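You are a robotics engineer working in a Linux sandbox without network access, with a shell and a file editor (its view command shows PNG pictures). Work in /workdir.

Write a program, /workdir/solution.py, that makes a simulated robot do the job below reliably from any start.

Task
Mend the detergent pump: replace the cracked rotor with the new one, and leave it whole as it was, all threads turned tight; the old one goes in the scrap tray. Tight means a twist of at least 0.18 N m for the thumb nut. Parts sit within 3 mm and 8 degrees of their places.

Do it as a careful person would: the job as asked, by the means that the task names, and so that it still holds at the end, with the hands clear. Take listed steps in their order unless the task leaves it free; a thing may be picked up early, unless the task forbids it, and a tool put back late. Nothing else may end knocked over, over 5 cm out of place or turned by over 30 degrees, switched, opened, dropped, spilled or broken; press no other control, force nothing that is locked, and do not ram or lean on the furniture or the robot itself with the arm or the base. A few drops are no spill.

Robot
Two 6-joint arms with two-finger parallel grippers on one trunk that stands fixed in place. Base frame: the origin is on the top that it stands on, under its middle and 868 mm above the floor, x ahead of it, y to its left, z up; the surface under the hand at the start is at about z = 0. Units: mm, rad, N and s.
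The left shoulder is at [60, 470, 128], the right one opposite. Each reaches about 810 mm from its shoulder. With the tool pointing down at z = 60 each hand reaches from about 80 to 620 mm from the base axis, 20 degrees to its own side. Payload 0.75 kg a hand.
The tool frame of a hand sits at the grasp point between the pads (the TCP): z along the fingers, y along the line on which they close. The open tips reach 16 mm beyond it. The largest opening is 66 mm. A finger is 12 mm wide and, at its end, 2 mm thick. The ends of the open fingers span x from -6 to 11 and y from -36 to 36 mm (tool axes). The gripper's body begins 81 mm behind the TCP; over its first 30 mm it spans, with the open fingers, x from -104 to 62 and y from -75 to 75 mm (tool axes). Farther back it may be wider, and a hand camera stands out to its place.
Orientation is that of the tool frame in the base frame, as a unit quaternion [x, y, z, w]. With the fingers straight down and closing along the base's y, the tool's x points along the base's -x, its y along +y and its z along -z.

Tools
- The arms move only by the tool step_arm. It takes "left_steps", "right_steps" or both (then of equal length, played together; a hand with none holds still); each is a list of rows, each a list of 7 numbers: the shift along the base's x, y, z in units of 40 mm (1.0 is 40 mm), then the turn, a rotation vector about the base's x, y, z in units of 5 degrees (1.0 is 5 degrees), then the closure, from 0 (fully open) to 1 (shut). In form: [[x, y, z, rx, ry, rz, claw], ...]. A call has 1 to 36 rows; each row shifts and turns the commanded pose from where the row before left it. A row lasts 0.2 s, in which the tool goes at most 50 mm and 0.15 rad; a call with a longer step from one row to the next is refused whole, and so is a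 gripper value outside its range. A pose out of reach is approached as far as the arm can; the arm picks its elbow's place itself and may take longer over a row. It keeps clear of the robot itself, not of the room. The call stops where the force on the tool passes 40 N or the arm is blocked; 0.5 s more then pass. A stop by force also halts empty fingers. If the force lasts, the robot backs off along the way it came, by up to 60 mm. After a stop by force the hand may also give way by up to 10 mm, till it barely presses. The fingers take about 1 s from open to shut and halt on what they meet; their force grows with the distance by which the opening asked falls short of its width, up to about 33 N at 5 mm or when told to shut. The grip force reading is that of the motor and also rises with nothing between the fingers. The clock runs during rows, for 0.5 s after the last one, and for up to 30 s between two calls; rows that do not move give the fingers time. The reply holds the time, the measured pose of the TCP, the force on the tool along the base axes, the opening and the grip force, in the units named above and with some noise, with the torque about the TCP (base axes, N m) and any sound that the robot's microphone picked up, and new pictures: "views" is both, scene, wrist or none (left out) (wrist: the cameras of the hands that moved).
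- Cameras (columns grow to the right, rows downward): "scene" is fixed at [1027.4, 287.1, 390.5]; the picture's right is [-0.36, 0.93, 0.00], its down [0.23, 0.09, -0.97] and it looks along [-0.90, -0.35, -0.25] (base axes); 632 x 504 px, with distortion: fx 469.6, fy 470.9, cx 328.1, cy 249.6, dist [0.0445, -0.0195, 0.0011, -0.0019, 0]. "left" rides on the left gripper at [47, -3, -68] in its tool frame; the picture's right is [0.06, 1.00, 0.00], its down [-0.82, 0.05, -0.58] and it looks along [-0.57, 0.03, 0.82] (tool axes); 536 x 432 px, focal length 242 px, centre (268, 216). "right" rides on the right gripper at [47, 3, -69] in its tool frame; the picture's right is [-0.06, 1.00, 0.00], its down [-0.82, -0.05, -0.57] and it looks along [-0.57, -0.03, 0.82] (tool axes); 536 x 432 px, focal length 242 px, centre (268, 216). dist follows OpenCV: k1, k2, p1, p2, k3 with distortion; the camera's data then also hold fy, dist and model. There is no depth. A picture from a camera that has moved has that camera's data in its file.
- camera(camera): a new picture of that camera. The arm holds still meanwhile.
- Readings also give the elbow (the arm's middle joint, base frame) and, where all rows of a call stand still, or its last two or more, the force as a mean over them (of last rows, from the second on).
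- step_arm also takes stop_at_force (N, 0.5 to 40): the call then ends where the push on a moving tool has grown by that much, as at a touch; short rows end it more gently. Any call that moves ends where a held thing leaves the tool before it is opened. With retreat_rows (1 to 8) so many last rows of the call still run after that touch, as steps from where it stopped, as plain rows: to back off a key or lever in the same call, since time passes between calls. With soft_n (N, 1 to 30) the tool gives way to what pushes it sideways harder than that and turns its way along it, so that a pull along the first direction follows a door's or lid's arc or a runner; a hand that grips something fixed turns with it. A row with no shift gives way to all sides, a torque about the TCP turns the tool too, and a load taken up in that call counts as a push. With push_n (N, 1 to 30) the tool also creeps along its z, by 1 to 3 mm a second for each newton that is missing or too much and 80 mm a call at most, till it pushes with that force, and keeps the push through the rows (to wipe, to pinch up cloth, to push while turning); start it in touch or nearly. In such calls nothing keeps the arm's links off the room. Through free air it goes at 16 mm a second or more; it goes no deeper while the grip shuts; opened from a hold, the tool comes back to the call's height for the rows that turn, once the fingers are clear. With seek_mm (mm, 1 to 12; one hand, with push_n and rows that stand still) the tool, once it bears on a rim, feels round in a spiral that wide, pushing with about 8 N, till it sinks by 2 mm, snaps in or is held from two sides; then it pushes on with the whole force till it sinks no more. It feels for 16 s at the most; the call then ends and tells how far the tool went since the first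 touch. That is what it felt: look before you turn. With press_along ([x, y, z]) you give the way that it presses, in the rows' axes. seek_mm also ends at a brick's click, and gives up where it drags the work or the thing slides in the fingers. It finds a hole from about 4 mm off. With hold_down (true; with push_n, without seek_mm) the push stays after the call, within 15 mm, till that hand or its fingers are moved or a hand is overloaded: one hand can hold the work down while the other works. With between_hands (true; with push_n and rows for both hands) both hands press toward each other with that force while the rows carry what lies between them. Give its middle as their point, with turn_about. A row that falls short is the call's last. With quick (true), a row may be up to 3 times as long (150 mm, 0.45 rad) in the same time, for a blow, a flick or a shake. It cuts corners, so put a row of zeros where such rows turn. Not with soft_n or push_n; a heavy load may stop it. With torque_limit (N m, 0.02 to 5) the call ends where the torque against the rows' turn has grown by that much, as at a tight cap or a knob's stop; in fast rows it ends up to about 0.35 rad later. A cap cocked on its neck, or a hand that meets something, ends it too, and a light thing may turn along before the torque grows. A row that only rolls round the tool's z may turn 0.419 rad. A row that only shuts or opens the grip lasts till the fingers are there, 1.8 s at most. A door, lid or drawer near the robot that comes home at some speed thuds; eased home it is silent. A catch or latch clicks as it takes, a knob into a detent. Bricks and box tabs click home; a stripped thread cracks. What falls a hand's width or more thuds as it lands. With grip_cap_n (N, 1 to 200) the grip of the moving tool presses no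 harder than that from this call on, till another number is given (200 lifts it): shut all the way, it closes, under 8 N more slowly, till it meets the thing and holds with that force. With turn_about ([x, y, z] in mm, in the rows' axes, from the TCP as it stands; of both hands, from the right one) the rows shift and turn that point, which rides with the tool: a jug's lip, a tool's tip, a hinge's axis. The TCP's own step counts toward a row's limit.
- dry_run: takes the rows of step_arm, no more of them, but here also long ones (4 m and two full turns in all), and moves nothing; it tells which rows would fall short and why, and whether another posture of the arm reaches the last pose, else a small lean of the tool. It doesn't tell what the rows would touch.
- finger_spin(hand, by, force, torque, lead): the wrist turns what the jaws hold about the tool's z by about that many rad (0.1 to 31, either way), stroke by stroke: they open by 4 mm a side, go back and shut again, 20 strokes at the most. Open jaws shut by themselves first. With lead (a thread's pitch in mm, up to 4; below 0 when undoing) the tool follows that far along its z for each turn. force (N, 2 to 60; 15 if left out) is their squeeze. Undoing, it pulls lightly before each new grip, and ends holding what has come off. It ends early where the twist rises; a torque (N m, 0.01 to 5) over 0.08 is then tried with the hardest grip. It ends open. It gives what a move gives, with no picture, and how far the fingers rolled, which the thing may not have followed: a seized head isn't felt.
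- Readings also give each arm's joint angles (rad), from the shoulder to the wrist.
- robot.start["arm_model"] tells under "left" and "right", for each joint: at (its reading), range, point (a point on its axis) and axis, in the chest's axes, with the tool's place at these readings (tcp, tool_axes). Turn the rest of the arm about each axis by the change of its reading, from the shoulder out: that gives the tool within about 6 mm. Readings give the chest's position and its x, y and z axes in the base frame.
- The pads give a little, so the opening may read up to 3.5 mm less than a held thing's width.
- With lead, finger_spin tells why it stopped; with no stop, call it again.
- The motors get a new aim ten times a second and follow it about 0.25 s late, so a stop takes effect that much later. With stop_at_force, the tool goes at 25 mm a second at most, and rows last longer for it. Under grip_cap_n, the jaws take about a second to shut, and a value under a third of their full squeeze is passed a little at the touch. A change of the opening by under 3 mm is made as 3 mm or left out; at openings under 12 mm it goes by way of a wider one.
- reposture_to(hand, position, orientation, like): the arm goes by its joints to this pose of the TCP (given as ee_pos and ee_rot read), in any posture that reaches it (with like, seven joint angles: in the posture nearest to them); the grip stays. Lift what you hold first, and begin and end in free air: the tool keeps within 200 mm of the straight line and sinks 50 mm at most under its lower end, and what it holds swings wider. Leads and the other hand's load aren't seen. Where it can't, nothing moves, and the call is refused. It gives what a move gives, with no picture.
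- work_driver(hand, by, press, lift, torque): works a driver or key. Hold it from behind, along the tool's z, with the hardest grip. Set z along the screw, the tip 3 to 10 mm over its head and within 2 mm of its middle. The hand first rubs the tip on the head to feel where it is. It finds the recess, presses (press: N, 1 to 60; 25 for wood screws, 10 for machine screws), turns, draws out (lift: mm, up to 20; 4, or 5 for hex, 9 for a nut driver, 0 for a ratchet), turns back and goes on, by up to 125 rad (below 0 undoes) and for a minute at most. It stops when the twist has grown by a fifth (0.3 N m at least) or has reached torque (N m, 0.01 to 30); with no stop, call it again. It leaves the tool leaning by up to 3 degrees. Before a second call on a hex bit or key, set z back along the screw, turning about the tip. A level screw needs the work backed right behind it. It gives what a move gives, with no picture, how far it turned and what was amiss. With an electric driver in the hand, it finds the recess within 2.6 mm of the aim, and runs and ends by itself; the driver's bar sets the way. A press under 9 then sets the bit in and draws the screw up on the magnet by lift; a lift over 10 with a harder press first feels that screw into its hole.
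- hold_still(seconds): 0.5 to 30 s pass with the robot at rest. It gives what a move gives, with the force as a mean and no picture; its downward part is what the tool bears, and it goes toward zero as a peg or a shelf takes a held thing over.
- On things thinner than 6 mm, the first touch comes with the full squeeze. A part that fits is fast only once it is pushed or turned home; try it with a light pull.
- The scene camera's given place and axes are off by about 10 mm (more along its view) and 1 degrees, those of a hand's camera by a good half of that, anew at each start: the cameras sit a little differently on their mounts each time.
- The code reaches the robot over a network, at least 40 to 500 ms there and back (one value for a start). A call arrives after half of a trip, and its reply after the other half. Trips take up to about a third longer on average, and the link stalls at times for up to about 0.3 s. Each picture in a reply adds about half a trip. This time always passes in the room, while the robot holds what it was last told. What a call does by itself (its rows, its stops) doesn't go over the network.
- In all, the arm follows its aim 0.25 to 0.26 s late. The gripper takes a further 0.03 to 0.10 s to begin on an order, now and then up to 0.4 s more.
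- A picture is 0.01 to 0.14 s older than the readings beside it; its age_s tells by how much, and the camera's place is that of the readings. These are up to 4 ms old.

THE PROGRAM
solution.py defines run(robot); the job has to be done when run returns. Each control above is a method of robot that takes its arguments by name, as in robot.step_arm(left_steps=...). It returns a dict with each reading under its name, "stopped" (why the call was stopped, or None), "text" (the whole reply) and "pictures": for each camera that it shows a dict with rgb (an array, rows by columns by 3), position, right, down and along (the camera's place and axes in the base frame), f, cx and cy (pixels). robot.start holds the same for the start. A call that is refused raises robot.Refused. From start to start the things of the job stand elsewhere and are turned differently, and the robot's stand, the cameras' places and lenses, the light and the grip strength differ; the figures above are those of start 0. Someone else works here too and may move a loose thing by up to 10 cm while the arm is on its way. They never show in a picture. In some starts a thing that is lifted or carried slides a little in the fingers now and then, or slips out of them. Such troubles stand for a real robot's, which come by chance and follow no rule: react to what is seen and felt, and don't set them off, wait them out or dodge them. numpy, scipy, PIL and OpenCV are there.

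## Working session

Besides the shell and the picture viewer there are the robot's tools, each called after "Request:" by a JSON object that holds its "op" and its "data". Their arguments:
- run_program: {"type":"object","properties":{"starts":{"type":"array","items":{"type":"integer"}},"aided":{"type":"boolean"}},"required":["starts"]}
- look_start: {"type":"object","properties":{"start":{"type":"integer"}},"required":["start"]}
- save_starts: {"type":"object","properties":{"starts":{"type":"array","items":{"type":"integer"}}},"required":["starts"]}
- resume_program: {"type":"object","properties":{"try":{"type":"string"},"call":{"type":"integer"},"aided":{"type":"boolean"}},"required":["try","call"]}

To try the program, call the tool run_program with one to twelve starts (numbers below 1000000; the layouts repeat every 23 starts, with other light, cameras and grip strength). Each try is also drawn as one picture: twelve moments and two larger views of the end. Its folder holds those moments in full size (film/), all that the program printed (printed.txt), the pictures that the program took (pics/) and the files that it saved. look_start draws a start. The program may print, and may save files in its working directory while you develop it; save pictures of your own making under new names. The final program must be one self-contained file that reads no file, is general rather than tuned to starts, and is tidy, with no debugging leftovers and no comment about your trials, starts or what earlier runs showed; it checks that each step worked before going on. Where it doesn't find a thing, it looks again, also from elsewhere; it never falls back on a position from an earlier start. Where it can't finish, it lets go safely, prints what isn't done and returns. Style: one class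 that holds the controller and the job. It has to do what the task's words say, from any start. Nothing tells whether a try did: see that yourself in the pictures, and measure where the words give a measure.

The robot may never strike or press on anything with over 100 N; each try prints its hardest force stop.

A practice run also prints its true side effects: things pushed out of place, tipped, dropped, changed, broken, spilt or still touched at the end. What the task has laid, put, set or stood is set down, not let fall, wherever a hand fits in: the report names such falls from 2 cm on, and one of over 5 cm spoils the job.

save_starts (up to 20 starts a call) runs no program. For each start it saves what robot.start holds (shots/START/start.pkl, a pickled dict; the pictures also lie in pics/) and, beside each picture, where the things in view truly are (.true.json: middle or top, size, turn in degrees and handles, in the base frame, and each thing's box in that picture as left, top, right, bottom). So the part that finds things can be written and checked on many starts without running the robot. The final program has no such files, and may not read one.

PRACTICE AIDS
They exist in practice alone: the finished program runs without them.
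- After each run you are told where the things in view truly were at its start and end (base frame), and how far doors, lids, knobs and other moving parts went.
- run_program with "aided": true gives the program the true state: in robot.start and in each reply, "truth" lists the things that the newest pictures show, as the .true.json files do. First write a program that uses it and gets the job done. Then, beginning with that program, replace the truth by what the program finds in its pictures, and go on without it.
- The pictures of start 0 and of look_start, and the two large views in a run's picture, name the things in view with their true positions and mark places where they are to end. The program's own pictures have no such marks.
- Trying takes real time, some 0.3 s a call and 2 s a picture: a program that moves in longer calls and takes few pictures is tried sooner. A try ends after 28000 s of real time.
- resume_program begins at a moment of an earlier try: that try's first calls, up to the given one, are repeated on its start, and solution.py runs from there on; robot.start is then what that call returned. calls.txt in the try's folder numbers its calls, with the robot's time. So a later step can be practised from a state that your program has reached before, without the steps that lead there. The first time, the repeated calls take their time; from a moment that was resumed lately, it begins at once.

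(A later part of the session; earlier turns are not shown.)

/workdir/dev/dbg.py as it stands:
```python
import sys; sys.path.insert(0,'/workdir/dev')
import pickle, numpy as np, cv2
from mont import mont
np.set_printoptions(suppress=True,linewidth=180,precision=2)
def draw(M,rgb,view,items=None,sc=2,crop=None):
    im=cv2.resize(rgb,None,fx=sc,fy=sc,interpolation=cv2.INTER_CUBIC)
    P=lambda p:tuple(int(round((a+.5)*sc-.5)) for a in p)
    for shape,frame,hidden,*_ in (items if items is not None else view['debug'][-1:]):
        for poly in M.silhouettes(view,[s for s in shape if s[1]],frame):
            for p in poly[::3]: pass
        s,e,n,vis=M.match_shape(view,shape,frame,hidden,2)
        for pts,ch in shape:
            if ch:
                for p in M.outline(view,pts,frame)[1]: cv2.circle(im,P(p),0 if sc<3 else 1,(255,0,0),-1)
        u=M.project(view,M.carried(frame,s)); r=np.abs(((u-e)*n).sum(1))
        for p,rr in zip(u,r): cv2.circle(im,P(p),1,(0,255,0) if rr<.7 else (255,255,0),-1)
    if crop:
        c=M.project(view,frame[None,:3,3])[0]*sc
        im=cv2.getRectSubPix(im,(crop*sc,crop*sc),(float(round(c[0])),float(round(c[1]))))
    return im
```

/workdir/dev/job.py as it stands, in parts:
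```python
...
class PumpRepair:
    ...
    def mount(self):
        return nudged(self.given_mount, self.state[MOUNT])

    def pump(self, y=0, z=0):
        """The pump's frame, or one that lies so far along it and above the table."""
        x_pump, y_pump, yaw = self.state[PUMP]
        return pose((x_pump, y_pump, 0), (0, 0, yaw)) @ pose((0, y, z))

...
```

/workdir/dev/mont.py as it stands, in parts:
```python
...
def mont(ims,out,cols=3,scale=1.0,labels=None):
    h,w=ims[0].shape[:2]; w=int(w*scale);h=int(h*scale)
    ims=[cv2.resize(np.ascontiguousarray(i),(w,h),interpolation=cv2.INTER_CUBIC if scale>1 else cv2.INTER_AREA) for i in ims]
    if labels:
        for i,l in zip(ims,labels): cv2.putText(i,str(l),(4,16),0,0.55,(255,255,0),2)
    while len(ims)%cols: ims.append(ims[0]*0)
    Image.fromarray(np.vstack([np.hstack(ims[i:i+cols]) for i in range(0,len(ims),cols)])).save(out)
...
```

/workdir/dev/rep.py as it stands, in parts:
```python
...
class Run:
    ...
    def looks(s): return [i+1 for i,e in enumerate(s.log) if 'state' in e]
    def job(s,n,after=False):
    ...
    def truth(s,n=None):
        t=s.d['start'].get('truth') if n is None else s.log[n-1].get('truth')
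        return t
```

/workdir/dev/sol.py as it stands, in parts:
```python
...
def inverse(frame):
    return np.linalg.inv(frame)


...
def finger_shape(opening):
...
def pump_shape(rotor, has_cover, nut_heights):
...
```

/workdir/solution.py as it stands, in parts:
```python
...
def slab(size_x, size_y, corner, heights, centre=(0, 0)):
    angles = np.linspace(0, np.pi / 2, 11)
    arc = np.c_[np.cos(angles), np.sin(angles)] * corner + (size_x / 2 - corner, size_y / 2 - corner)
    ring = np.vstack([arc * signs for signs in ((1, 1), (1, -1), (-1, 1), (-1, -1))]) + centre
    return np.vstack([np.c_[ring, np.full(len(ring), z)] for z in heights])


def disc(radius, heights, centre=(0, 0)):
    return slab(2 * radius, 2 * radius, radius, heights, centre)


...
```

```bash
cd /workdir && sed -n '/STEP remove_cover/,/STEP fit_nut 42/p' runs/013_start4/notes.txt | grep -v "  move\|measure" | sed 's/np.float64//g' | cut -c1-190
```

```text
 203  378.8 STEP remove_cover
 206  386.1     pump 0 0. err [-0.02  0.06 -0.8 ] [ 1.57 -0.98 -0.83] hand [ 118.23 -118.04  162.4     0.7     0.16  -47.39]
 208  389.7     pump 20 1. err [-1.41 -0.84  0.2 ] [ 1.44 -0.73 -0.78] hand [148.45  68.72 168.1   -0.19   0.36 -25.85]
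 210  394.5     pump 54 0.53 err [-0.26 -0.19 -1.25] [ 1.42 -0.96 -0.83] hand [-120.3  -121.22  169.95   -0.1     0.08  -75.54]
 212  399.2     pump 31 0.54 err [-1.77 -0.7  -0.12] [ 1.44 -0.71 -0.9 ] hand [102.7  158.71 170.98  -0.03   0.31 -15.59]
 212  399.2     bare 1. 15754
 212  399.2 spot for cover [ 90. 165.   0.  -0.   0.  -0.]
 214  402.5     fingers 66 -> 65.7 0.1
 216  406.3     pump 307 0.98 err [-0.84  0.02 -1.4 ] [ 1.52 -0.92 -1.05] hand [  1.77  -4.94 129.9    0.15   0.14 -90.22]
 219  410.6     pump 302 0.96 err [-1.   -0.12 -1.11] [ 1.52 -0.91 -1.17] hand [  1.19  -3.29 104.39   0.07  -0.09 -89.86]
 222  415.5     fingers 0 -> 55.1 32.7
 223  417.2     touch [ -0.   -3.   87.5   0.   -0.  -90. ] 0. miss [-0.52  1.4  -2.11] [ 0.32  0.15 -0.18] F [0.2, -0.6, -2.7]
 224  418.6     touch [ -0.   -3.   94.5   0.   -0.  -90. ] 0. miss [-0.42  1.5  -2.41] [ 0.48  0.31 -0.18] F [0.5, 0.2, -2.7]
 225  420.2     touch [ -0.   -3.  107.5   0.   -0.  -90. ] 0. miss [ 0.08  0.8  -2.01] [ 0.32  0.31 -0.02] F [-0.1, -0.2, -2.2]
 226  421.4     hold cover [ 1.79  0.   17.39] [(95, (0.7), [0.4, 0.1, -0.2], [-0.0, 0.3, -0.0]), (96, (0.72), [1.4, 0.3, -1.0], [-0.0, 0.6, 0.2])]
 226  421.4     pump 47 0.71 err [-0.85  0.01 -1.03] [ 1.53 -0.92 -1.17] hand [  0.13  -2.88 105.77   0.17   0.15 -90.18]
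 230  429.4     hold cover [ 2.21  0.11 17.2 ] [(110, (0.81), [-0.0, -0.0, 0.0], [-0.0, 0.0, -0.1]), (111, (0.82), [-0.0, -0.0, 0.0], [-0.0, 0.0, -0.1])]
 230  429.4     pump 70 0.79 err [-1.59 -0.89  0.84] [ 1.33 -0.79 -1.07] hand [ 90.12 162.04  55.84  -0.2   -0.37 -90.41]
 232  432.6     hold cover [ 2.21  0.06 17.2 ] [(129, (0.96), [0.0, 0.0, 0.0], [0.0, -0.0, 0.0]), (129, (0.96), [0.0, 0.0, 0.0], [0.0, -0.0, -0.0])]
 232  432.6     pump 29 0.71 err [-1.93 -0.8   0.83] [ 1.35 -0.82 -1.14] hand [ 88.15 164.9   26.73  -0.02   0.08 -90.32]
 233  435.0     touch [ 89.87 162.84  15.74  -0.18  -0.07 -90.58] 2 miss [1.35 1.22 2.4 ] [ 0.11 -0.26  0.08] F [-3.4, 2.1, 13.6]
 234  436.7     touch [ 91.2  164.08  18.13  -0.06  -0.33 -90.51] 0. miss [0.1 0.  0.1] [0. 0. 0.] F [-0.8, 0.1, 4.2]
 236  439.4     fingers 66 -> 66.1 0.
 237  441.1 STEP scrap_rotor
 240  446.6     pump 85 0.87 err [-0.86  0.9  -0.4 ] [ 1.58 -0.82 -0.85] hand [  6.66 161.73 138.     0.14  -0.42 -21.35]
 242  449.9     fingers 30 -> 30.1 0.
 244  453.7     pump 238 0.81 err [-0.49 -0.13 -0.96] [ 1.56 -0.96 -1.02] hand [  4.21   2.34 127.54   0.08   0.19   0.03]
 246  456.6     pump 220 0.75 err [-0.68 -0.04 -0.99] [ 1.57 -1.05 -1.08] hand [  3.27  -0.37 103.31  -0.03  -0.11  -0.61]
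 250  463.0     fingers 0 -> 13.5 32.8
 251  464.6     touch [ 2.5 -0.  87.   0.   0.  -0. ] 0. miss [ 0.06  0.12 -1.09] [ 0.09  0.34 -0.03] F [0.0, -1.1, -1.7]
 252  466.1     touch [ 2.5 -0.  94.   0.   0.  -0. ] 0. miss [ 0.06  1.92 -0.99] [ 0.09 -0.   -0.26] F [-0.7, 0.4, -1.7]
 253  467.5     touch [  2.5  -0.  103.    0.    0.   -0. ] 0. miss [ 0.86  1.22 -0.29] [ 0.08 -0.12 -0.03] F [-0.3, 0.6, -1.8]
 254  468.7     hold old rotor [ 2.4   0.   30.72] [(52, (0.84), [-0.7, -0.0, -0.3], [-0.0, -0.3, -0.1]), (52, (0.85), [-0.7, -0.0, -0.9], [0.0, -2.5, -0.4])]
 254  468.7     pump 181 0.76 err [-1.13 -0.03 -1.  ] [ 1.56 -1.06 -1.15] hand [  4.01   0.24 103.1   -0.26  -0.24  -0.22]
 258  476.2     hold old rotor [ 1.67 -0.04 30.41] [(24, (0.39), [-0.1, 0.0, -0.2], [0.0, 0.0, -0.2]), (30, (0.49), [-0.2, 0.1, -0.2], [0.1, -4.3, -0.0])]
 258  476.2     pump 15 0.68 err [-1.24  0.56 -1.42] [ 1.63 -0.96 -0.97] hand [ -8.07 171.88  69.08  -0.13  -0.11  29.51]
 260  479.6     hold old rotor [ 1.44  0.04 30.18] [(36, (0.59), [0.1, -0.0, -0.0], [-0.0, -0.0, -0.1]), (35, (0.57), [0.2, -0.0, -0.1], [-0.0, 0.5, -0.1])]
 260  479.6     pump 10 0.91 err [-1.53  0.31 -1.38] [ 1.61 -0.96 -0.95] hand [-11.67 172.17  39.82  -2.15   4.33  29.73]
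 261  481.9     touch [ -6.89 171.74  30.76  -2.22   4.1   29.82] 2 miss [-0.43  0.29  3.04] [-0.28  0.   -0.11] F [-4.9, 0.2, 22.9]
 262  483.6     touch [ -7.32 172.02  33.8   -2.5    4.1   29.71] 0. miss [0.2 0.  0.1] [0. 0. 0.] F [-0.2, -1.8, 2.2]
 264  486.3     fingers 30 -> 30.4 0.1
 265  487.9 STEP fit_rotor
 268  494.3     pump 0 0. err [-0.01 -0.   -0.76] [ 1.57 -0.98 -0.81] hand [  -7.18 -173.21  130.94    0.4     0.18  -64.57]
 268  494.3 pick new rotor [ -17.73 -158.94    0.12    0.      0.02  -28.21] room 31.92
 270  497.0     fingers 30 -> 30.4 0.1
 273  502.3     pump 51 1. err [-1.91 -0.86 -1.26] [ 1.53 -0.93 -0.66] hand [ -23.09 -159.49   75.84   -0.38   -0.09  151.78]
 275  505.0     pump 35 1. err [-1.85 -1.27 -1.42] [ 1.55 -0.96 -0.67] hand [ -23.94 -157.82   50.58    0.18    0.22  152.62]
 280  512.5     fingers 0 -> 13.5 33.4
 282  515.3     hold new rotor [ 3.61  0.   30.33] [(66, (1.0), [0.6, -0.0, -0.1], [0.0, -0.5, 0.1]), (66, (1.0), [0.7, 0.0, -0.7], [0.0, -1.8, 0.1])]
 282  515.3     pump 38 1. err [-2.04 -1.42 -1.31] [ 1.57 -0.95 -0.67] hand [ -22.03 -158.63   51.39    0.82    0.31  152.76]
 286  523.0     hold new rotor [ 4.21 -0.01 30.18] [(58, (0.88), [0.1, 0.0, -0.1], [0.0, -0.1, 0.0]), (57, (0.86), [0.3, 0.1, -0.6], [0.0, -1.0, 0.0])]
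 286  523.0     pump 248 0.98 err [-0.89  0.26 -1.01] [ 1.6  -1.12 -1.05] hand [ -4.79   2.4  119.19   0.11  -0.65 179.99]
 290  529.0     hold new rotor [ 4.36  0.01 30.06] [(44, (0.67), [0.1, 0.0, -0.2], [0.0, 0.0, 0.0]), (45, (0.67), [0.3, 0.1, -0.6], [0.0, -0.5, 0.0])]
 290  529.0     pump 219 0.85 err [-0.93  0.32 -1.05] [ 1.57 -0.98 -1.15] hand [  -3.67   -1.42   95.95   -0.03   -0.51 -179.76]
 290  529.0   lined up [ 1.06 -1.48  0.14] [-0.15 -0.09 -0.14]
 292  531.8     hold new rotor [ 4.49  0.05 29.84] [(46, (0.7), [0.0, 0.0, -0.1], [0.0, -0.0, -0.1]), (47, (0.7), [0.1, 0.0, -0.5], [0.0, -0.6, -0.1])]
 292  531.8     pump 219 0.85 err [-1.12  0.39 -1.13] [ 1.57 -0.93 -1.21] hand [  -3.77   -1.15   96.17   -0.26   -0.7  -179.48]
 292  531.8   lined up [ 1.09 -1.32  0.46] [-0.38 -0.23  0.2 ]
 296  537.0     hold new rotor [ 4.51  0.06 29.77] [(44, (0.67), [0.1, 0.0, -0.1], [0.0, -0.0, 0.1]), (46, (0.68), [0.2, 0.0, -0.5], [0.0, -0.6, 0.1])]
 296  537.0     pump 219 0.85 err [-0.65  0.22 -0.97] [ 1.53 -0.93 -1.25] hand [  -4.11   -0.13   95.73    0.16   -0.47 -179.86]
 296  537.0   lined up [ 0.7  -0.13  0.1 ] [ 0.07  0.02 -0.26]
 297  538.8     touch [  -4.82    0.     91.63    0.1    -0.49 -179.6 ] 1 miss [-0.09  0.16 -0.2 ] [-0.17 -0.1   0.08] F [0.9, -1.4, 1.2]
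 298  540.0     hold new rotor [ 4.57  0.09 29.67] [(46, (0.7), [-0.0, -0.0, 0.0], [0.0, -0.1, 0.1]), (47, (0.7), [0.0, -0.0, -0.2], [0.0, -0.7, 0.1])]
 298  540.0     pump 237 0.93 err [-0.78  0.41 -0.98] [ 1.51 -0.97 -1.27] hand [  -5.35    0.85   91.22    0.14   -0.63 -179.53]
 300  542.9     fingers 30 -> 30.4 0.1
 302  545.6     pump 272 0.94 err [-0.72  0.42 -0.94] [ 1.55 -1.1  -1.17] hand [  -5.19    0.46  117.16    0.07   -0.64 -179.32]
 302  545.6 STEP fit_cover
 304  550.6     pump 21 0.68 err [-1.66 -0.86  0.2 ] [ 1.42 -0.82 -0.92] hand [101.19 159.73 133.9    0.02   0.76 -15.04]
 304  550.6 pick cover [ 93.26 166.61   0.3    0.03  -0.12  -0.34] room 16.37
 306  554.0     fingers 66 -> 65.5 0.2
 309  558.7     pump 95 0.77 err [-1.84 -0.82  0.49] [ 1.33 -0.84 -1.11] hand [ 92.27 162.24  63.09  -0.12  -0.18 -90.45]
 311  561.4     pump 55 0.8 err [-1.72 -0.94  1.06] [ 1.34 -0.81 -1.17] hand [ 88.09 162.46  34.66   0.21  -0.15 -90.03]
 319  572.5     fingers 0 -> 55.1 32.7
 321  575.2     hold cover [ 2.08  0.   17.8 ] [(130, (0.97), [0.1, 0.2, -0.1], [-0.2, -0.0, -0.0]), (130, (0.97), [0.1, 0.2, -0.1], [-0.2, -0.0, -0.0])]
 321  575.2     pump 58 0.98 err [-1.55 -1.09  0.93] [ 1.35 -0.77 -1.18] hand [ 94.47 162.3   44.13  -0.19  -0.36 -89.96]
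 324  582.5     hold cover [ 2.15  0.19 17.7 ] [(99, (0.74), [0.0, 0.0, 0.0], [-0.2, -0.1, 0.0]), (99, (0.74), [0.0, 0.0, 0.0], [-0.2, -0.1, 0.0])]
 324  582.5     pump 25 0.86 err [-1.22 -0.28 -1.15] [ 1.51 -0.95 -0.82] hand [  1.34 -57.05 123.45   0.29   0.6  -89.34]
 326  585.6     hold cover [ 2.2   0.19 17.72] [(102, (0.76), [0.2, -0.0, -0.1], [-0.2, -0.1, -0.0]), (102, (0.76), [0.2, -0.0, -0.1], [-0.2, -0.1, -0.0])]
 326  585.6     pump 16 1. err [-0.46 -0.29 -0.93] [ 1.53 -0.95 -0.83] hand [ -0.08  -2.48 126.17  -0.08   0.84 -90.  ]
 333  594.9     hold cover [ 2.37  0.18 17.65] [(111, (0.83), [-0.3, -0.0, -0.2], [-0.1, 0.4, 0.0]), (75, (0.56), [0.5, 0.5, -2.9], [0.0, 3.0, -0.1])]
 333  594.9     pump 60 0.9 err [-0.98  0.07 -0.91] [ 1.58 -0.91 -1.06] hand [ -0.72  -1.73 103.49   0.21   1.12 -89.89]
 333  594.9   lined up [-0.89  0.46  0.01] [ 0.45  0.11 -0.07]
 335  597.8     hold cover [ 2.11  0.17 17.49] [(111, (0.83), [0.0, 0.0, -0.0], [-0.1, 0.0, -0.0]), (87, (0.65), [0.8, 0.5, -1.7], [0.0, 1.4, 0.1])]
 335  597.8     pump 68 1. err [-1.14 -0.01 -1.24] [ 1.56 -0.89 -1.12] hand [  0.13  -1.69 103.76  -0.13   1.14 -89.96]
 335  597.8   lined up [-0.05  0.42  0.32] [ 0.14  0.07 -0.13]
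 336  599.7     touch [  0.16  -2.07  99.45  -0.27   1.07 -89.83] 1 miss [-0.03 -0.22  0.71] [-0.35 -0.09  0.03] F [-0.3, -0.6, 0.8]
 337  600.9     hold cover [ 2.15  0.17 17.44] [(110, (0.82), [-0.0, -0.0, 0.1], [-0.0, -0.1, 0.0]), (83, (0.62), [0.1, 0.6, -1.8], [0.1, 2.0, 0.5])]
 337  600.9     pump 69 1. err [-0.86  0.07 -1.22] [ 1.55 -0.9  -1.2 ] hand [ -0.01  -1.32 100.28  -0.22   1.06 -89.88]
 339  603.9     fingers 66 -> 66.1 0.
 341  606.5     pump 291 0.92 err [-0.96 -0.18 -0.95] [ 1.68 -1.01 -1.12] hand [  1.4   -1.15 125.95   0.31   1.03 -89.96]
 341  606.5 STEP fit_nut -42
 343  610.2     pump 25 0.71 err [-1.71 -1.31 -0.12] [ 1.52 -0.77 -0.86] hand [118.67  -8.69 135.38  -0.09   0.52 -37.62]
 343  610.2 pick nut [105.9    0.78  -0.03   0.     0.     0.  ] room 17.97
 345  613.2     fingers 44 -> 43.9 0.
 350  621.0     pump 100 0.57 err [-1.8  -0.78 -0.07] [ 1.59 -0.91 -0.85] hand [ 103.23    1.02   64.53    0.11    0.36 -179.91]
 352  623.8     pump 36 0.3 err [-1.74 -0.72  0.52] [ 1.56 -0.91 -0.87] hand [103.8    0.78  41.82  -0.16  -0.1  179.95]
 355  628.8     fingers 0 -> 24.1 32.7
 357  631.4     hold nut [-0.59  0.   19.46] [(44, (0.86), [0.2, 0.0, -0.2], [0.0, -0.2, -0.0]), (47, (0.9), [0.1, 0.1, -0.4], [0.0, -1.0, -0.0])]
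 357  631.4     pump 16 0.18 err [-1.82 -0.56  0.4 ] [ 1.58 -0.9  -0.85] hand [ 105.15   -1.43   43.6     0.21    0.26 -179.79]
 360  639.9     hold nut [-0.41  0.03 19.24] [(49, (0.94), [0.1, -0.0, -0.1], [0.0, -0.1, 0.0]), (49, (0.94), [0.1, 0.0, -0.2], [0.0, -0.4, 0.0])]
 360  639.9     pump 166 0.85 err [-1.18  0.07 -1.28] [ 1.62 -0.93 -0.89] hand [  2.78 -42.68 128.32  -0.62  -0.34 110.54]
 367  650.0     hold nut [-0.29  0.03 19.15] [(49, (0.94), [0.1, -0.0, -0.1], [0.0, -0.1, 0.0]), (47, (0.9), [0.7, 0.0, -0.7], [0.0, 0.3, 0.0])]
 367  650.0     pump 178 0.87 err [-1.18  0.21 -1.2 ] [ 1.58 -0.95 -0.99] hand [  0.36 -41.97 106.7   -0.54  -0.17 110.7 ]
 367  650.0   lined up [0.33 0.01 0.7 ] [-0.07 -0.06  0.21]
 368  651.8     touch [  0.06 -42.01 102.    -0.47  -0.11 110.49] 1 miss [ 0.2   0.03 -1.  ] [-0.    0.03  0.21] F [-0.3, -0.7, 0.6]
 369  653.2     touch [  0.26 -41.97 101.    -0.47  -0.08 110.7 ] 0 miss [-0.1  0.  -0.2] [0.07 0.09 0.  ] F [1.3, -1.7, -1.3]
 371  658.5   turned -5.69 of -5.7 T [0.12, 0.13, 0.06] F [1.4, -0.4, 6.8] w 24.1 [  0.47 -42.17  99.2   -0.46  -0.17 144.77]
 372  659.7     hold nut [-0.19  0.03 19.  ] [(47, (0.9), [0.3, -0.0, -0.0], [0.0, -0.2, -0.0]), (48, (0.92), [0.2, -0.0, -0.0], [0.0, -1.1, 0.0])]
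 372  659.7     pump 128 0.61 err [-1.15  0.02 -1.21] [ 1.65 -1.01 -1.06] hand [  0.49 -42.27  99.19  -0.35  -0.11 144.23]
 375  664.1   pull: rise 0.2 F [2.4, -2.3, -14.0] [1.81, -2.04, -14.62]
 378  669.0     fingers 44 -> 44.1 0.1
 380  674.2     pump 198 0.69 err [-1.08  0.45 -1.02] [ 1.54 -0.95 -1.08] hand [ -1.76 -40.86 100.58   0.2    0.14 110.27]
 383  678.1     fingers 0 -> 24.3 22.1
 383  678.1   nut -42 height 5.64
 385  683.4   turned -5.69 of -5.7 T [0.15, -0.16, 0.03] F [1.4, 0.4, 2.5] w 24.3 [  1.87 -42.61  99.68   0.06  -0.34 143.99]
 387  686.3     fingers 44 -> 44.3 0.
 389  691.6     pump 221 0.78 err [-1.14  0.35 -0.97] [ 1.48 -0.99 -1.1 ] hand [ -1.01 -41.35  98.73   0.14   0.09 110.34]
 392  696.0     fingers 0 -> 24.5 22.6
 392  696.0   nut -42 height 4.68
 394  701.2   turned -5.7 of -5.7 T [0.06, -0.15, 0.05] F [1.5, -1.1, 4.5] w 24.5 [  1.11 -42.22  98.03  -0.11  -0.33 143.35]
 396  703.6     fingers 44 -> 44.5 0.2
 398  708.8     pump 220 0.78 err [-1.13  0.54 -0.96] [ 1.48 -1.03 -1.08] hand [ -1.1  -41.47  97.94   0.12   0.22 109.7 ]
 401  712.7     fingers 0 -> 24.8 22.3
 401  712.7   nut -42 height 3.74
 403  717.9   turned -5.69 of -5.7 T [-0.1, 0.15, 0.08] F [-0.1, 0.3, 4.0] w 24.8 [  0.31 -41.65  96.94   0.14  -0.34 144.1 ]
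 405  720.7     fingers 44 -> 43.7 0.
 407  726.2     pump 215 0.78 err [-1.25  0.27 -1.26] [ 1.48 -1.05 -1.07] hand [  1.39 -41.9   96.74  -0.08  -0.08 110.21]
 410  730.6     fingers 0 -> 25. 22.2
 410  730.6   nut -42 height 2.9
 412  735.9   turned -5.69 of -5.7 T [0.14, 0.02, 0.07] F [-1.2, 2.4, 5.9] w 25. [ -0.92 -41.03  95.14   0.62  -0.03 143.5 ]
 414  738.8     fingers 44 -> 43.9 0.1
 416  744.1     pump 219 0.79 err [-1.46  0.19 -0.98] [ 1.43 -1.01 -1.12] hand [  1.08 -42.08  95.62  -0.04  -0.11 110.22]
 419  748.4     fingers 0 -> 25. 22.7
 419  748.4   nut -42 height 1.9
 421  753.7   turned -5.69 of -5.7 T [0.09, -0.12, 0.06] F [0.6, 0.2, 3.6] w 25. [  0.08 -42.1   95.12   0.34  -0.28 143.23]
 423  756.7     fingers 44 -> 43.9 0.1
 425  762.1     pump 225 0.8 err [-1.66  0.82 -1.12] [ 1.52 -1.01 -1.12] hand [  0.15 -39.96  93.68   0.21  -0.08 110.07]
 428  766.6     fingers 0 -> 24.7 22.5
 428  766.6   nut -42 height 1.18
 430  773.5   turned -4.03 of -5.7 T [0.09, 0.11, -0.24] F [0.7, 0.1, 1.5] w 24.3 [  -0.23  -40.97   95.08    0.62   -0.32 -121.21]
 431  774.7   turned -0. of -0.03 T [0.22, 0.11, 0.25] F [-3.1, 0.6, 0.8] w 24.3 [  -0.23  -40.97   95.08    0.56   -0.22 -121.31]
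 432  775.9   turned -0.02 of -0.03 T [0.14, 0.21, 0.28] F [-3.5, 0.6, 2.7] w 24.3 [  -0.23  -40.97   95.08    0.37   -0.32 -122.4 ]
 433  777.1   turned -0.02 of -0.03 T [0.14, 0.21, 0.27] F [-4.2, -0.2, 3.2] w 24.3 [  -0.23  -40.97   95.08    0.38   -0.31 -123.57]
 434  778.4   turned -0.03 of -0.03 T [0.15, 0.12, 0.29] F [-4.3, 0.6, 3.0] w 24.3 [  -0.23  -40.97   95.18    0.34   -0.45 -125.11]
 435  779.6   turned -0.02 of -0.03 T [0.03, 0.02, 0.33] F [-3.9, 0.4, -1.0] w 24.3 [  -0.23  -40.97   95.08    0.24   -0.49 -126.4 ]
 436  780.9   turned -0.03 of -0.03 T [-0.09, 0.0, 0.34] F [-4.1, 2.5, 0.3] w 24.3 [  -0.23  -40.97   95.18    0.35   -0.42 -128.19]
 438  783.6     fingers 44 -> 44.3 0.
 439  784.9     pump 158 0.77 err [-1.77 -0.24 -1.09] [ 1.52 -1.07 -1.07] hand [   3.77  -41.78   95.61   -0.16   -0.97 -128.83]
 439  784.9 final nut height 0.47
 440  786.6 STEP fit_nut 42
```

```bash
cd /workdir && sed -n '/STEP remove_cover/,$p' runs/013_start7/notes.txt | grep  "bare\|  move" | cut -c1-90 | head -12; grep -h "turned\|final" runs/013_start4/notes.txt | tail -9 | cut -c1-130;  grep -h "turned\|final\|FAILED" runs/013_start6/notes.txt | tail -32 | cut -c1-100 | awk 'NR>6'; cd dev; cat > r5.py <<'EOF'
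from rep import *
ims=[];lab=[]
for run,ns in (('013_start13',(2,4,6)),('013_start9',(4,6,8)),('013_start7',None),('013_start6',(266,268,270))):
    r=Run(run)
    if ns is None: ns=[n for n in r.looks() if n>200][:3]
    else: ns=[min(r.looks(),key=lambda k:abs(k-n)) for n in ns]
    for n in ns:
        j,v=r.job(n,True)
        it=[(pump_shape(j.rotor,j.has_cover,j.nuts_on),inverse(v['camera'])@j.pump(),v['hidden'])]
        if n==2: it=[(finger_shape(66),inverse(j.mount()),[])]
        im=draw(M,j.reading['pictures']['left']['rgb'],v,it,1)
        ims.append(im[:330]); lab.append(f'{run[4:]} {n}')
mont(ims,'/workdir/pics/m.png',3,1,lab)
EOF
python3 r5.py
```

```text
 203  299.4       move [104.53 -42.98 121.    -0.16   0.3   90.05] miss [ 1.   -0.6  -0.23
 204  302.0       move [ 113.51 -132.35  170.     -0.     -0.    -55.42] miss [ 1.08  0.28
 206  305.3       move [119.17 115.07 170.    -0.    -0.   -19.19] miss [4.   0.17 2.71] [
 208  309.3       move [-184.88  -14.18  170.     -0.      0.   -108.99] miss [ 1.24  6.28
 210  312.9       move [  50.61 -208.91  170.     -0.     -0.    -68.03] miss [ 1.39  0.55
 212  317.1       move [105.   194.95 170.    -0.    -0.    -0.21] miss [ 0.49 -3.41  1.1 
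 214  321.2       move [ 143.03 -207.67  170.     -0.     -0.    -57.63] miss [-0.52 -0.87
 216  323.6       move [ 113.51 -132.35  170.     -0.     -0.    -55.42] miss [ 2.99 -0.84
 218  326.8       move [119.17 115.07 170.    -0.    -0.   -19.19] miss [-0.32  1.13 -0.2 
 220  331.0       move [-184.88  -14.18  170.     -0.      0.   -108.99] miss [1.51 5.22 1
 222  334.5       move [  50.61 -208.91  170.     -0.     -0.    -68.03] miss [ 3.98 -0.55
 224  338.5       move [105.   194.95 170.    -0.    -0.    -0.21] miss [ 0.59 -1.61  2.3 
 523  936.4   turned -5.7 of -5.7 T [0.0, -0.14, 0.04] F [1.9, -1.9, -0.3] w 24.8 [ -0.33  42.49  94.73  -0.69  -0.57 153.87]
 532  956.7   turned -4. of -5.7 T [-0.01, -0.02, -0.24] F [0.2, -1.0, 0.4] w 24.5 [  -1.53   40.69   94.87   -0.58   -1.41 -110.1
 533  957.9   turned 0. of -0.03 T [0.16, 0.45, 0.19] F [-3.3, 1.9, 5.6] w 24.7 [  -1.63   40.79   94.67   -1.04   -2.15 -110.2 ]
 534  959.1   turned -0.02 of -0.03 T [0.12, 0.34, 0.22] F [-7.0, 2.3, 7.0] w 24.7 [  -1.73   40.69   94.67   -1.14   -2.19 -111.2
 535  960.2   turned -0.02 of -0.03 T [0.17, 0.34, 0.29] F [-4.9, 2.6, 7.6] w 24.7 [  -1.83   40.58   94.67   -1.15   -2.16 -112.6
 536  961.5   turned -0.02 of -0.03 T [0.08, 0.38, 0.27] F [-3.1, 1.4, 5.9] w 24.7 [  -1.93   40.68   94.67   -1.33   -2.51 -113.9
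 537  962.8   turned -0.04 of -0.03 T [0.08, 0.2, 0.3] F [-3.0, 2.2, 6.4] w 24.7 [  -2.03   40.68   94.57   -1.35   -2.45 -115.99]
 538  964.1   turned -0.02 of -0.03 T [0.01, 0.27, 0.33] F [-4.8, 0.7, 2.8] w 24.7 [  -2.13   40.58   94.47   -1.52   -2.39 -117.1
 541  968.5 final nut height 0.87
 394  610.6   turned -5.68 of -5.7 T [0.07, -0.19, 0.06] F [0.1, -0.7, 1.6] w 24.2 [  0.32 -41.54  9
 403  626.0   turned -5.69 of -5.7 T [0.06, -0.15, -0.01] F [0.6, -0.4, 4.5] w 24.5 [  0.83 -42.34  
 412  641.7   turned -5.69 of -5.7 T [0.04, -0.03, 0.05] F [0.2, -1.1, 5.4] w 24.5 [  1.15 -42.89  9
 422  658.0   turned -5.7 of -5.7 T [0.0, -0.04, 0.07] F [-2.1, 2.9, 5.3] w 24.8 [ -1.1  -39.82  95.
 431  673.1   turned -4.72 of -5.7 T [-0.11, -0.02, -0.27] F [3.8, 0.0, -0.8] w 24.2 [  4.67 -41.62 
 432  674.2   turned 0.01 of -0.03 T [-0.02, 0.05, -0.05] F [-1.6, 3.5, 0.0] w 23.9 [  4.77 -41.52  
 433  675.2   turned -0.01 of -0.03 T [0.11, 0.01, 0.1] F [0.1, 3.7, 0.0] w 23.9 [  4.87 -41.62  95.
 434  676.2   turned -0.03 of -0.03 T [0.02, -0.1, 0.27] F [0.4, 4.2, 1.0] w 23.9 [  4.97 -41.72  95
 435  677.2   turned -0.02 of -0.03 T [-0.07, -0.07, 0.25] F [-0.8, 4.5, -0.3] w 23.9 [  4.87 -41.82
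 436  678.2   turned -0.01 of -0.03 T [0.02, -0.02, 0.36] F [-0.3, 3.5, 0.3] w 23.9 [  4.97 -41.82  
 437  679.4   turned -0.03 of -0.03 T [-0.06, -0.03, 0.29] F [1.9, 0.0, 0.6] w 23.6 [  5.07 -42.12  
 440  682.8 final nut height 0.65
 471  726.7   turned -5.7 of -5.7 T [0.14, -0.25, 0.03] F [0.7, -3.2, 0.3] w 24.8 [ -0.17  42.84  99
 485  748.5   turned -5.69 of -5.7 T [-0.02, -0.02, 0.05] F [0.7, -0.2, 0.0] w 24.8 [ -0.15  42.4   
 494  764.6   turned -5.69 of -5.7 T [-0.05, 0.01, 0.02] F [0.8, -1.4, 1.1] w 24.5 [  0.88  41.56  9
 504  781.0   turned -5.69 of -5.7 T [-0.04, 0.02, 0.06] F [-0.7, -0.9, 7.5] w 24.2 [  1.14  41.1   
 514  797.5   turned -5.7 of -5.7 T [0.03, -0.17, 0.05] F [-1.7, 1.3, 3.1] w 24.5 [  0.3   42.63  95
 523  813.0   turned -5.69 of -5.7 T [-0.04, -0.13, 0.09] F [-2.5, 0.7, 6.2] w 24.5 [  0.19  42.43  
 532  830.7   turned -3.96 of -5.7 T [-0.02, 0.06, -0.16] F [0.8, 0.3, -0.1] w 24.5 [   0.7    43.83
 533  831.7   turned -0.02 of -0.03 T [0.21, 0.15, 0.26] F [-6.0, 2.0, 5.2] w 24.5 [   0.7    43.83 
 534  832.7   turned -0.02 of -0.03 T [0.19, 0.18, 0.34] F [-5.0, 3.0, 4.6] w 24.5 [   0.8    43.93 
 535  833.7   turned -0.02 of -0.03 T [0.12, 0.18, 0.31] F [-4.3, 2.1, 5.0] w 24.5 [   0.9    44.03 
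 536  834.7   turned -0.04 of -0.03 T [0.12, 0.09, 0.28] F [-5.4, 2.3, 4.9] w 24.5 [   1.2    44.13 
 537  835.8   turned -0.01 of -0.03 T [0.11, 0.15, 0.31] F [-5.4, 2.2, 4.8] w 24.5 [   1.2    44.23 
 538  836.8   turned -0.03 of -0.03 T [0.11, 0.2, 0.3] F [-5.1, 2.3, 6.1] w 24.8 [   1.39   44.53   
 541  840.4 final nut height 0.78
```

View /workdir/pics/m.png

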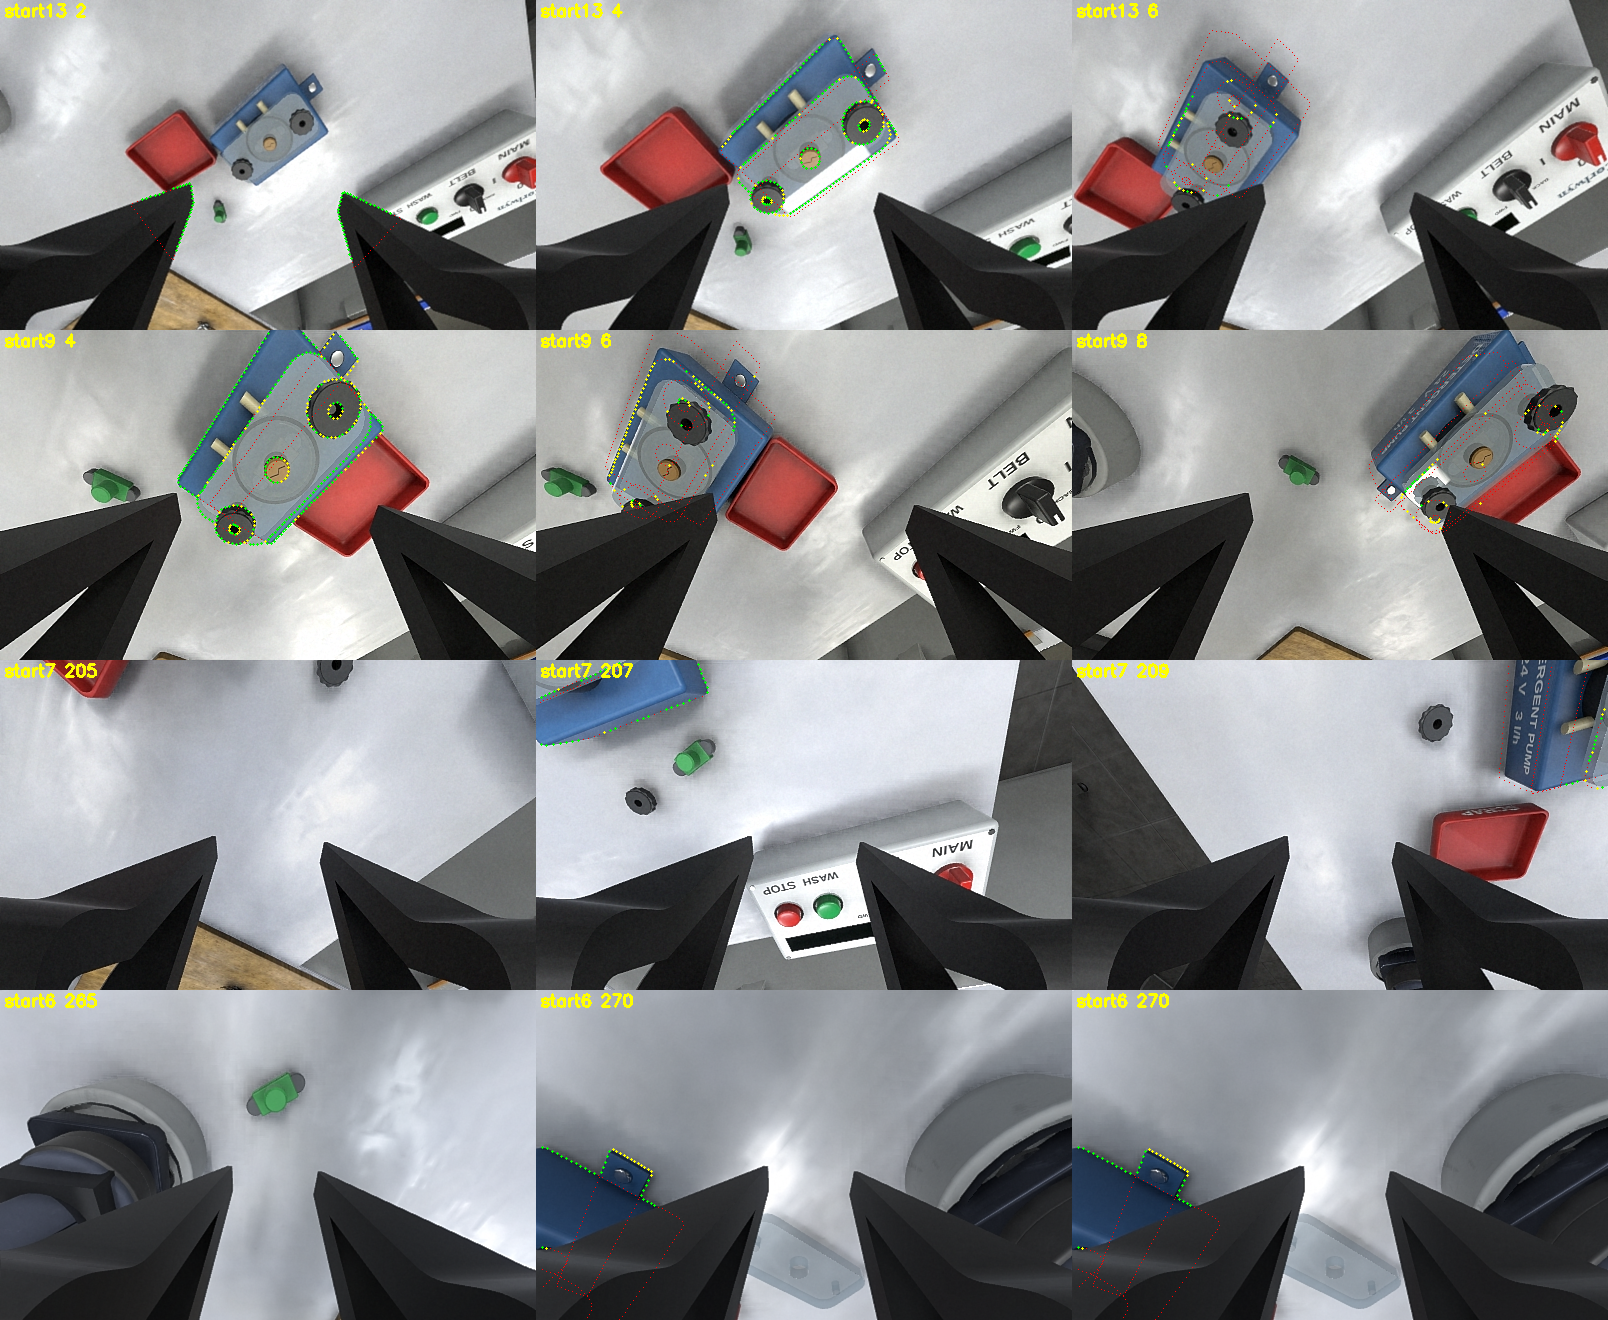

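```bash
cd /workdir && awk '$1>=263 && $1<=284' runs/013_start6/notes.txt | grep -v "pump" | cut -c1-150; cd dev; python3 -c "
from rep import *
r=Run('013_start6')
for n in r.looks():
    if 260<n<285: print(n,[t['centre'] for t in r.truth(n) if t['name']=='new rotor'], r.log[n-1]['left_ee_pos'], r.log[n-1]['left_joint angles'])
print(np.array(r.start['arm_model']['left']['range']))"
```

```text
 263  422.0       move [-88.17  46.77 121.     0.43  -0.2  -32.42] miss [-0.8  -0.5  -0.74] [-0.    0.   -0.11] lag [ -5.74   3.97  -4.13   3.55 -16.3
 264  424.8       move [ -68.21 -179.74  135.     -0.     -0.    -84.32] miss [-2.27  1.27 -5.84] [ 0.69 -0.2  -0.62] lag [ -9.72  -0.6   -9.44   5.73
 265  425.8     measure new rotor [ -69.47 -164.51   -0.47   -0.04   -0.02  -53.69] 47 1.
 265  425.8 pick new rotor [ -69.47 -164.51   -0.47   -0.04   -0.02  -53.69] room 38.41
 267  428.0     fingers 30 -> 30.4 0.
 268  430.5       move [ -70.96 -162.47  121.     -0.04   -0.02  126.31] miss [ 2.14 -3.35 -2.95] [-0.05  0.37  0.13] lag [ -5.2   -8.72  -3.86   5.73
 269  431.7       move [ -70.96 -162.47   75.53   -0.04   -0.02  126.31] miss [ 0.24 -0.25  1.22] [-0.15  0.43 -0.12] lag [ -2.7   -7.31  -3.31   0.75
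 270  432.7     measure new rotor [ -67.39 -167.09   -0.49   -0.04   -0.02  -55.62] 1 0.02
 270  432.7 FAILED fit_rotor the new rotor has been moved
 271  434.5       move [ -71.61 -162.29  135.     -0.16    0.43  126.27] miss [-0.7   1.4  -3.29] [ 0.51 -0.03 -0.15] lag [ -2.7   -9.61  -6.85   0.75
 271  434.5 STEP fit_rotor
 272  436.9       move [ -67.98 -179.43  135.     -0.     -0.    -84.29] miss [-0.07  0.66  0.01] [-0.18 -0.1  -0.03] lag [ -3.2   -7.09 -10.56   1.85
 273  437.9     measure new rotor [ -69.47 -164.51   -0.47   -0.04   -0.02  -53.69] 0 0.
 274  439.7       move [ -67.98 -179.43  260.     -0.     -0.    -84.29] miss [-2.   -0.19  2.62] [-0.35 -0.12 -0.32] lag [-6.54 -5.35 -7.77  3.06 -8.
 275  440.7     measure new rotor [ -54.41 -263.9    -0.14   -0.01   -0.01  -54.66] 25 0.93
 275  440.7     measure new rotor [ -54.38 -263.94   -0.13   -0.01   -0.01  -54.19] 25 0.93
 275  440.7     measure new rotor [ -46.73 -267.13    0.      0.     -0.     28.  ] 10 0.53
 275  440.7     measure new rotor [ -54.44 -263.87   -0.14   -0.01   -0.    124.78] 25 0.93
 276  442.8       move [ -52.77 -278.81  150.     -0.     -0.    -83.72] miss [ 1.7   1.27 -4.03] [ 0.13 -0.12  0.07] lag [ -4.96  -2.47 -16.77   4.33
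 277  443.8     measure new rotor [ -52.22 -263.43   -0.32   -0.02   -0.01  -55.  ] 44 1.
 277  443.8     measure new rotor [ -52.22 -263.43   -0.32   -0.02   -0.01  -54.93] 44 1.
 277  443.8     measure new rotor [ -56.04 -266.26   -0.1     0.     -0.     44.09] 9 0.23
 277  443.8     measure new rotor [ -52.22 -263.43   -0.3    -0.02   -0.01  124.95] 44 1.
 277  443.8 found new rotor [ -52.22 -263.43   -0.32   -0.02   -0.01  -55.  ]
 277  443.8 pick new rotor [ -52.22 -263.43   -0.32   -0.02   -0.01  -55.  ] room 86.58
 279  446.2     fingers 30 -> 30.4 0.
 280  448.6       move [ -53.66 -261.37  121.     -0.02   -0.01  125.  ] miss [-0.94 -1.76 -6.35] [0.56 0.54 0.16] lag [ -4.13 -11.47 -10.91  -1.22  -
 281  449.8       move [ -53.66 -261.37   75.68   -0.02   -0.01  125.  ] miss [0.56 0.34 2.47] [-0.24  0.08  0.16] lag [ -3.11  -7.7  -12.44  -2.08  -
 282  450.8     measure new rotor [ -52.16 -263.17   -0.69    0.02    0.01  -54.65] 63 1.
 283  451.9       move [ -53.6  -261.15   51.31    0.02    0.01  125.35] miss [ 0.83 -0.29  0.14] [ 0.19  0.18 -0.03] lag [-3.11 -9.95 -8.14 -2.08 -4.
 284  453.0     measure new rotor [ -52.12 -262.53   -0.82    0.05    0.05  -54.69] 76 1.
265 [[99.0, 55.0, 14.0]] [99.3, 41.5, 128.0] [1.482, 0.286, 0.0, 1.527, -0.005, 1.342, 0.079]
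270 [[116.0, -43.0, 14.0]] [98.8, 58.6, 74.0] [1.477, 0.283, 0.0, 1.721, 0.002, 1.136, -2.524]
273 [[116.0, -43.0, 14.0]] [102.5, 42.0, 133.9] [1.475, 0.274, 0.0, 1.522, -0.005, 1.349, 0.089]
275 [[116.0, -43.0, 14.0]] [99.7, 40.6, 260.8] [1.48, 0.264, 0.0, 1.114, -0.005, 1.759, 0.084]
277 [[116.0, -43.0, 14.0]] [118.0, -55.6, 146.2] [1.463, 0.665, 0.0, 0.843, -0.005, 1.646, 0.086]
282 [[116.0, -43.0, 14.0]] [115.7, -39.6, 75.1] [1.463, 0.607, 0.0, 1.185, -0.002, 1.351, -2.553]
284 [[116.0, -43.0, 14.0]] [116.1, -40.4, 47.8] [1.463, 0.639, 0.0, 1.222, -0.002, 1.283, -2.55]
[[-3.05  3.05]
 [-1.82  1.22]
 [ 0.    0.  ]
 [ 0.03  3.11]
 [-3.05  3.05]
 [-1.83  2.2 ]
 [-3.05  3.05]]
```

View /workdir/runs/013_start6/pics/000_scene.png

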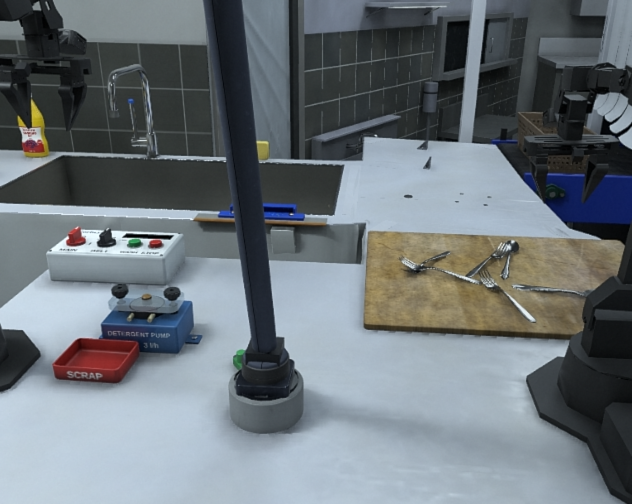

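```bash
cd /workdir && ls -l --time-style=full-iso runs/013_start*/log.pkl runs/013_start*/solution.py runs/013_start*/film.png | awk '{print $7,$9}' | cut -c1-8,19-; cd dev; cat > r6.py <<'EOF'
from rep import *
r=Run('013_start6'); ims=[]
for n in (265,275,8):
    j,v=r.job(n,True)
    sh=[(disc(40,(0,35)),('dark',)),(slab(60,60,3,(35,80)),('dark',)),(slab(36,36,3,(80,190)),('dark',))]
    ims.append(draw(M,j.reading['pictures']['left']['rgb'],v,[(sh,inverse(v['camera']),[])],1))
mont(ims,'/workdir/pics/m.png',3,1)
EOF
python3 r6.py
```

```text
00:00:00 runs/013_start13/film.png
22:24:24 runs/013_start13/log.pkl
22:22:58 runs/013_start13/solution.py
00:00:00 runs/013_start2/film.png
22:30:16 runs/013_start2/log.pkl
22:22:35 runs/013_start2/solution.py
00:00:00 runs/013_start4/film.png
22:41:54 runs/013_start4/log.pkl
22:22:34 runs/013_start4/solution.py
00:00:00 runs/013_start6/film.png
22:40:21 runs/013_start6/log.pkl
22:22:35 runs/013_start6/solution.py
00:00:00 runs/013_start7/film.png
22:31:01 runs/013_start7/log.pkl
22:22:58 runs/013_start7/solution.py
00:00:00 runs/013_start9/film.png
22:23:58 runs/013_start9/log.pkl
22:22:33 runs/013_start9/solution.py
```

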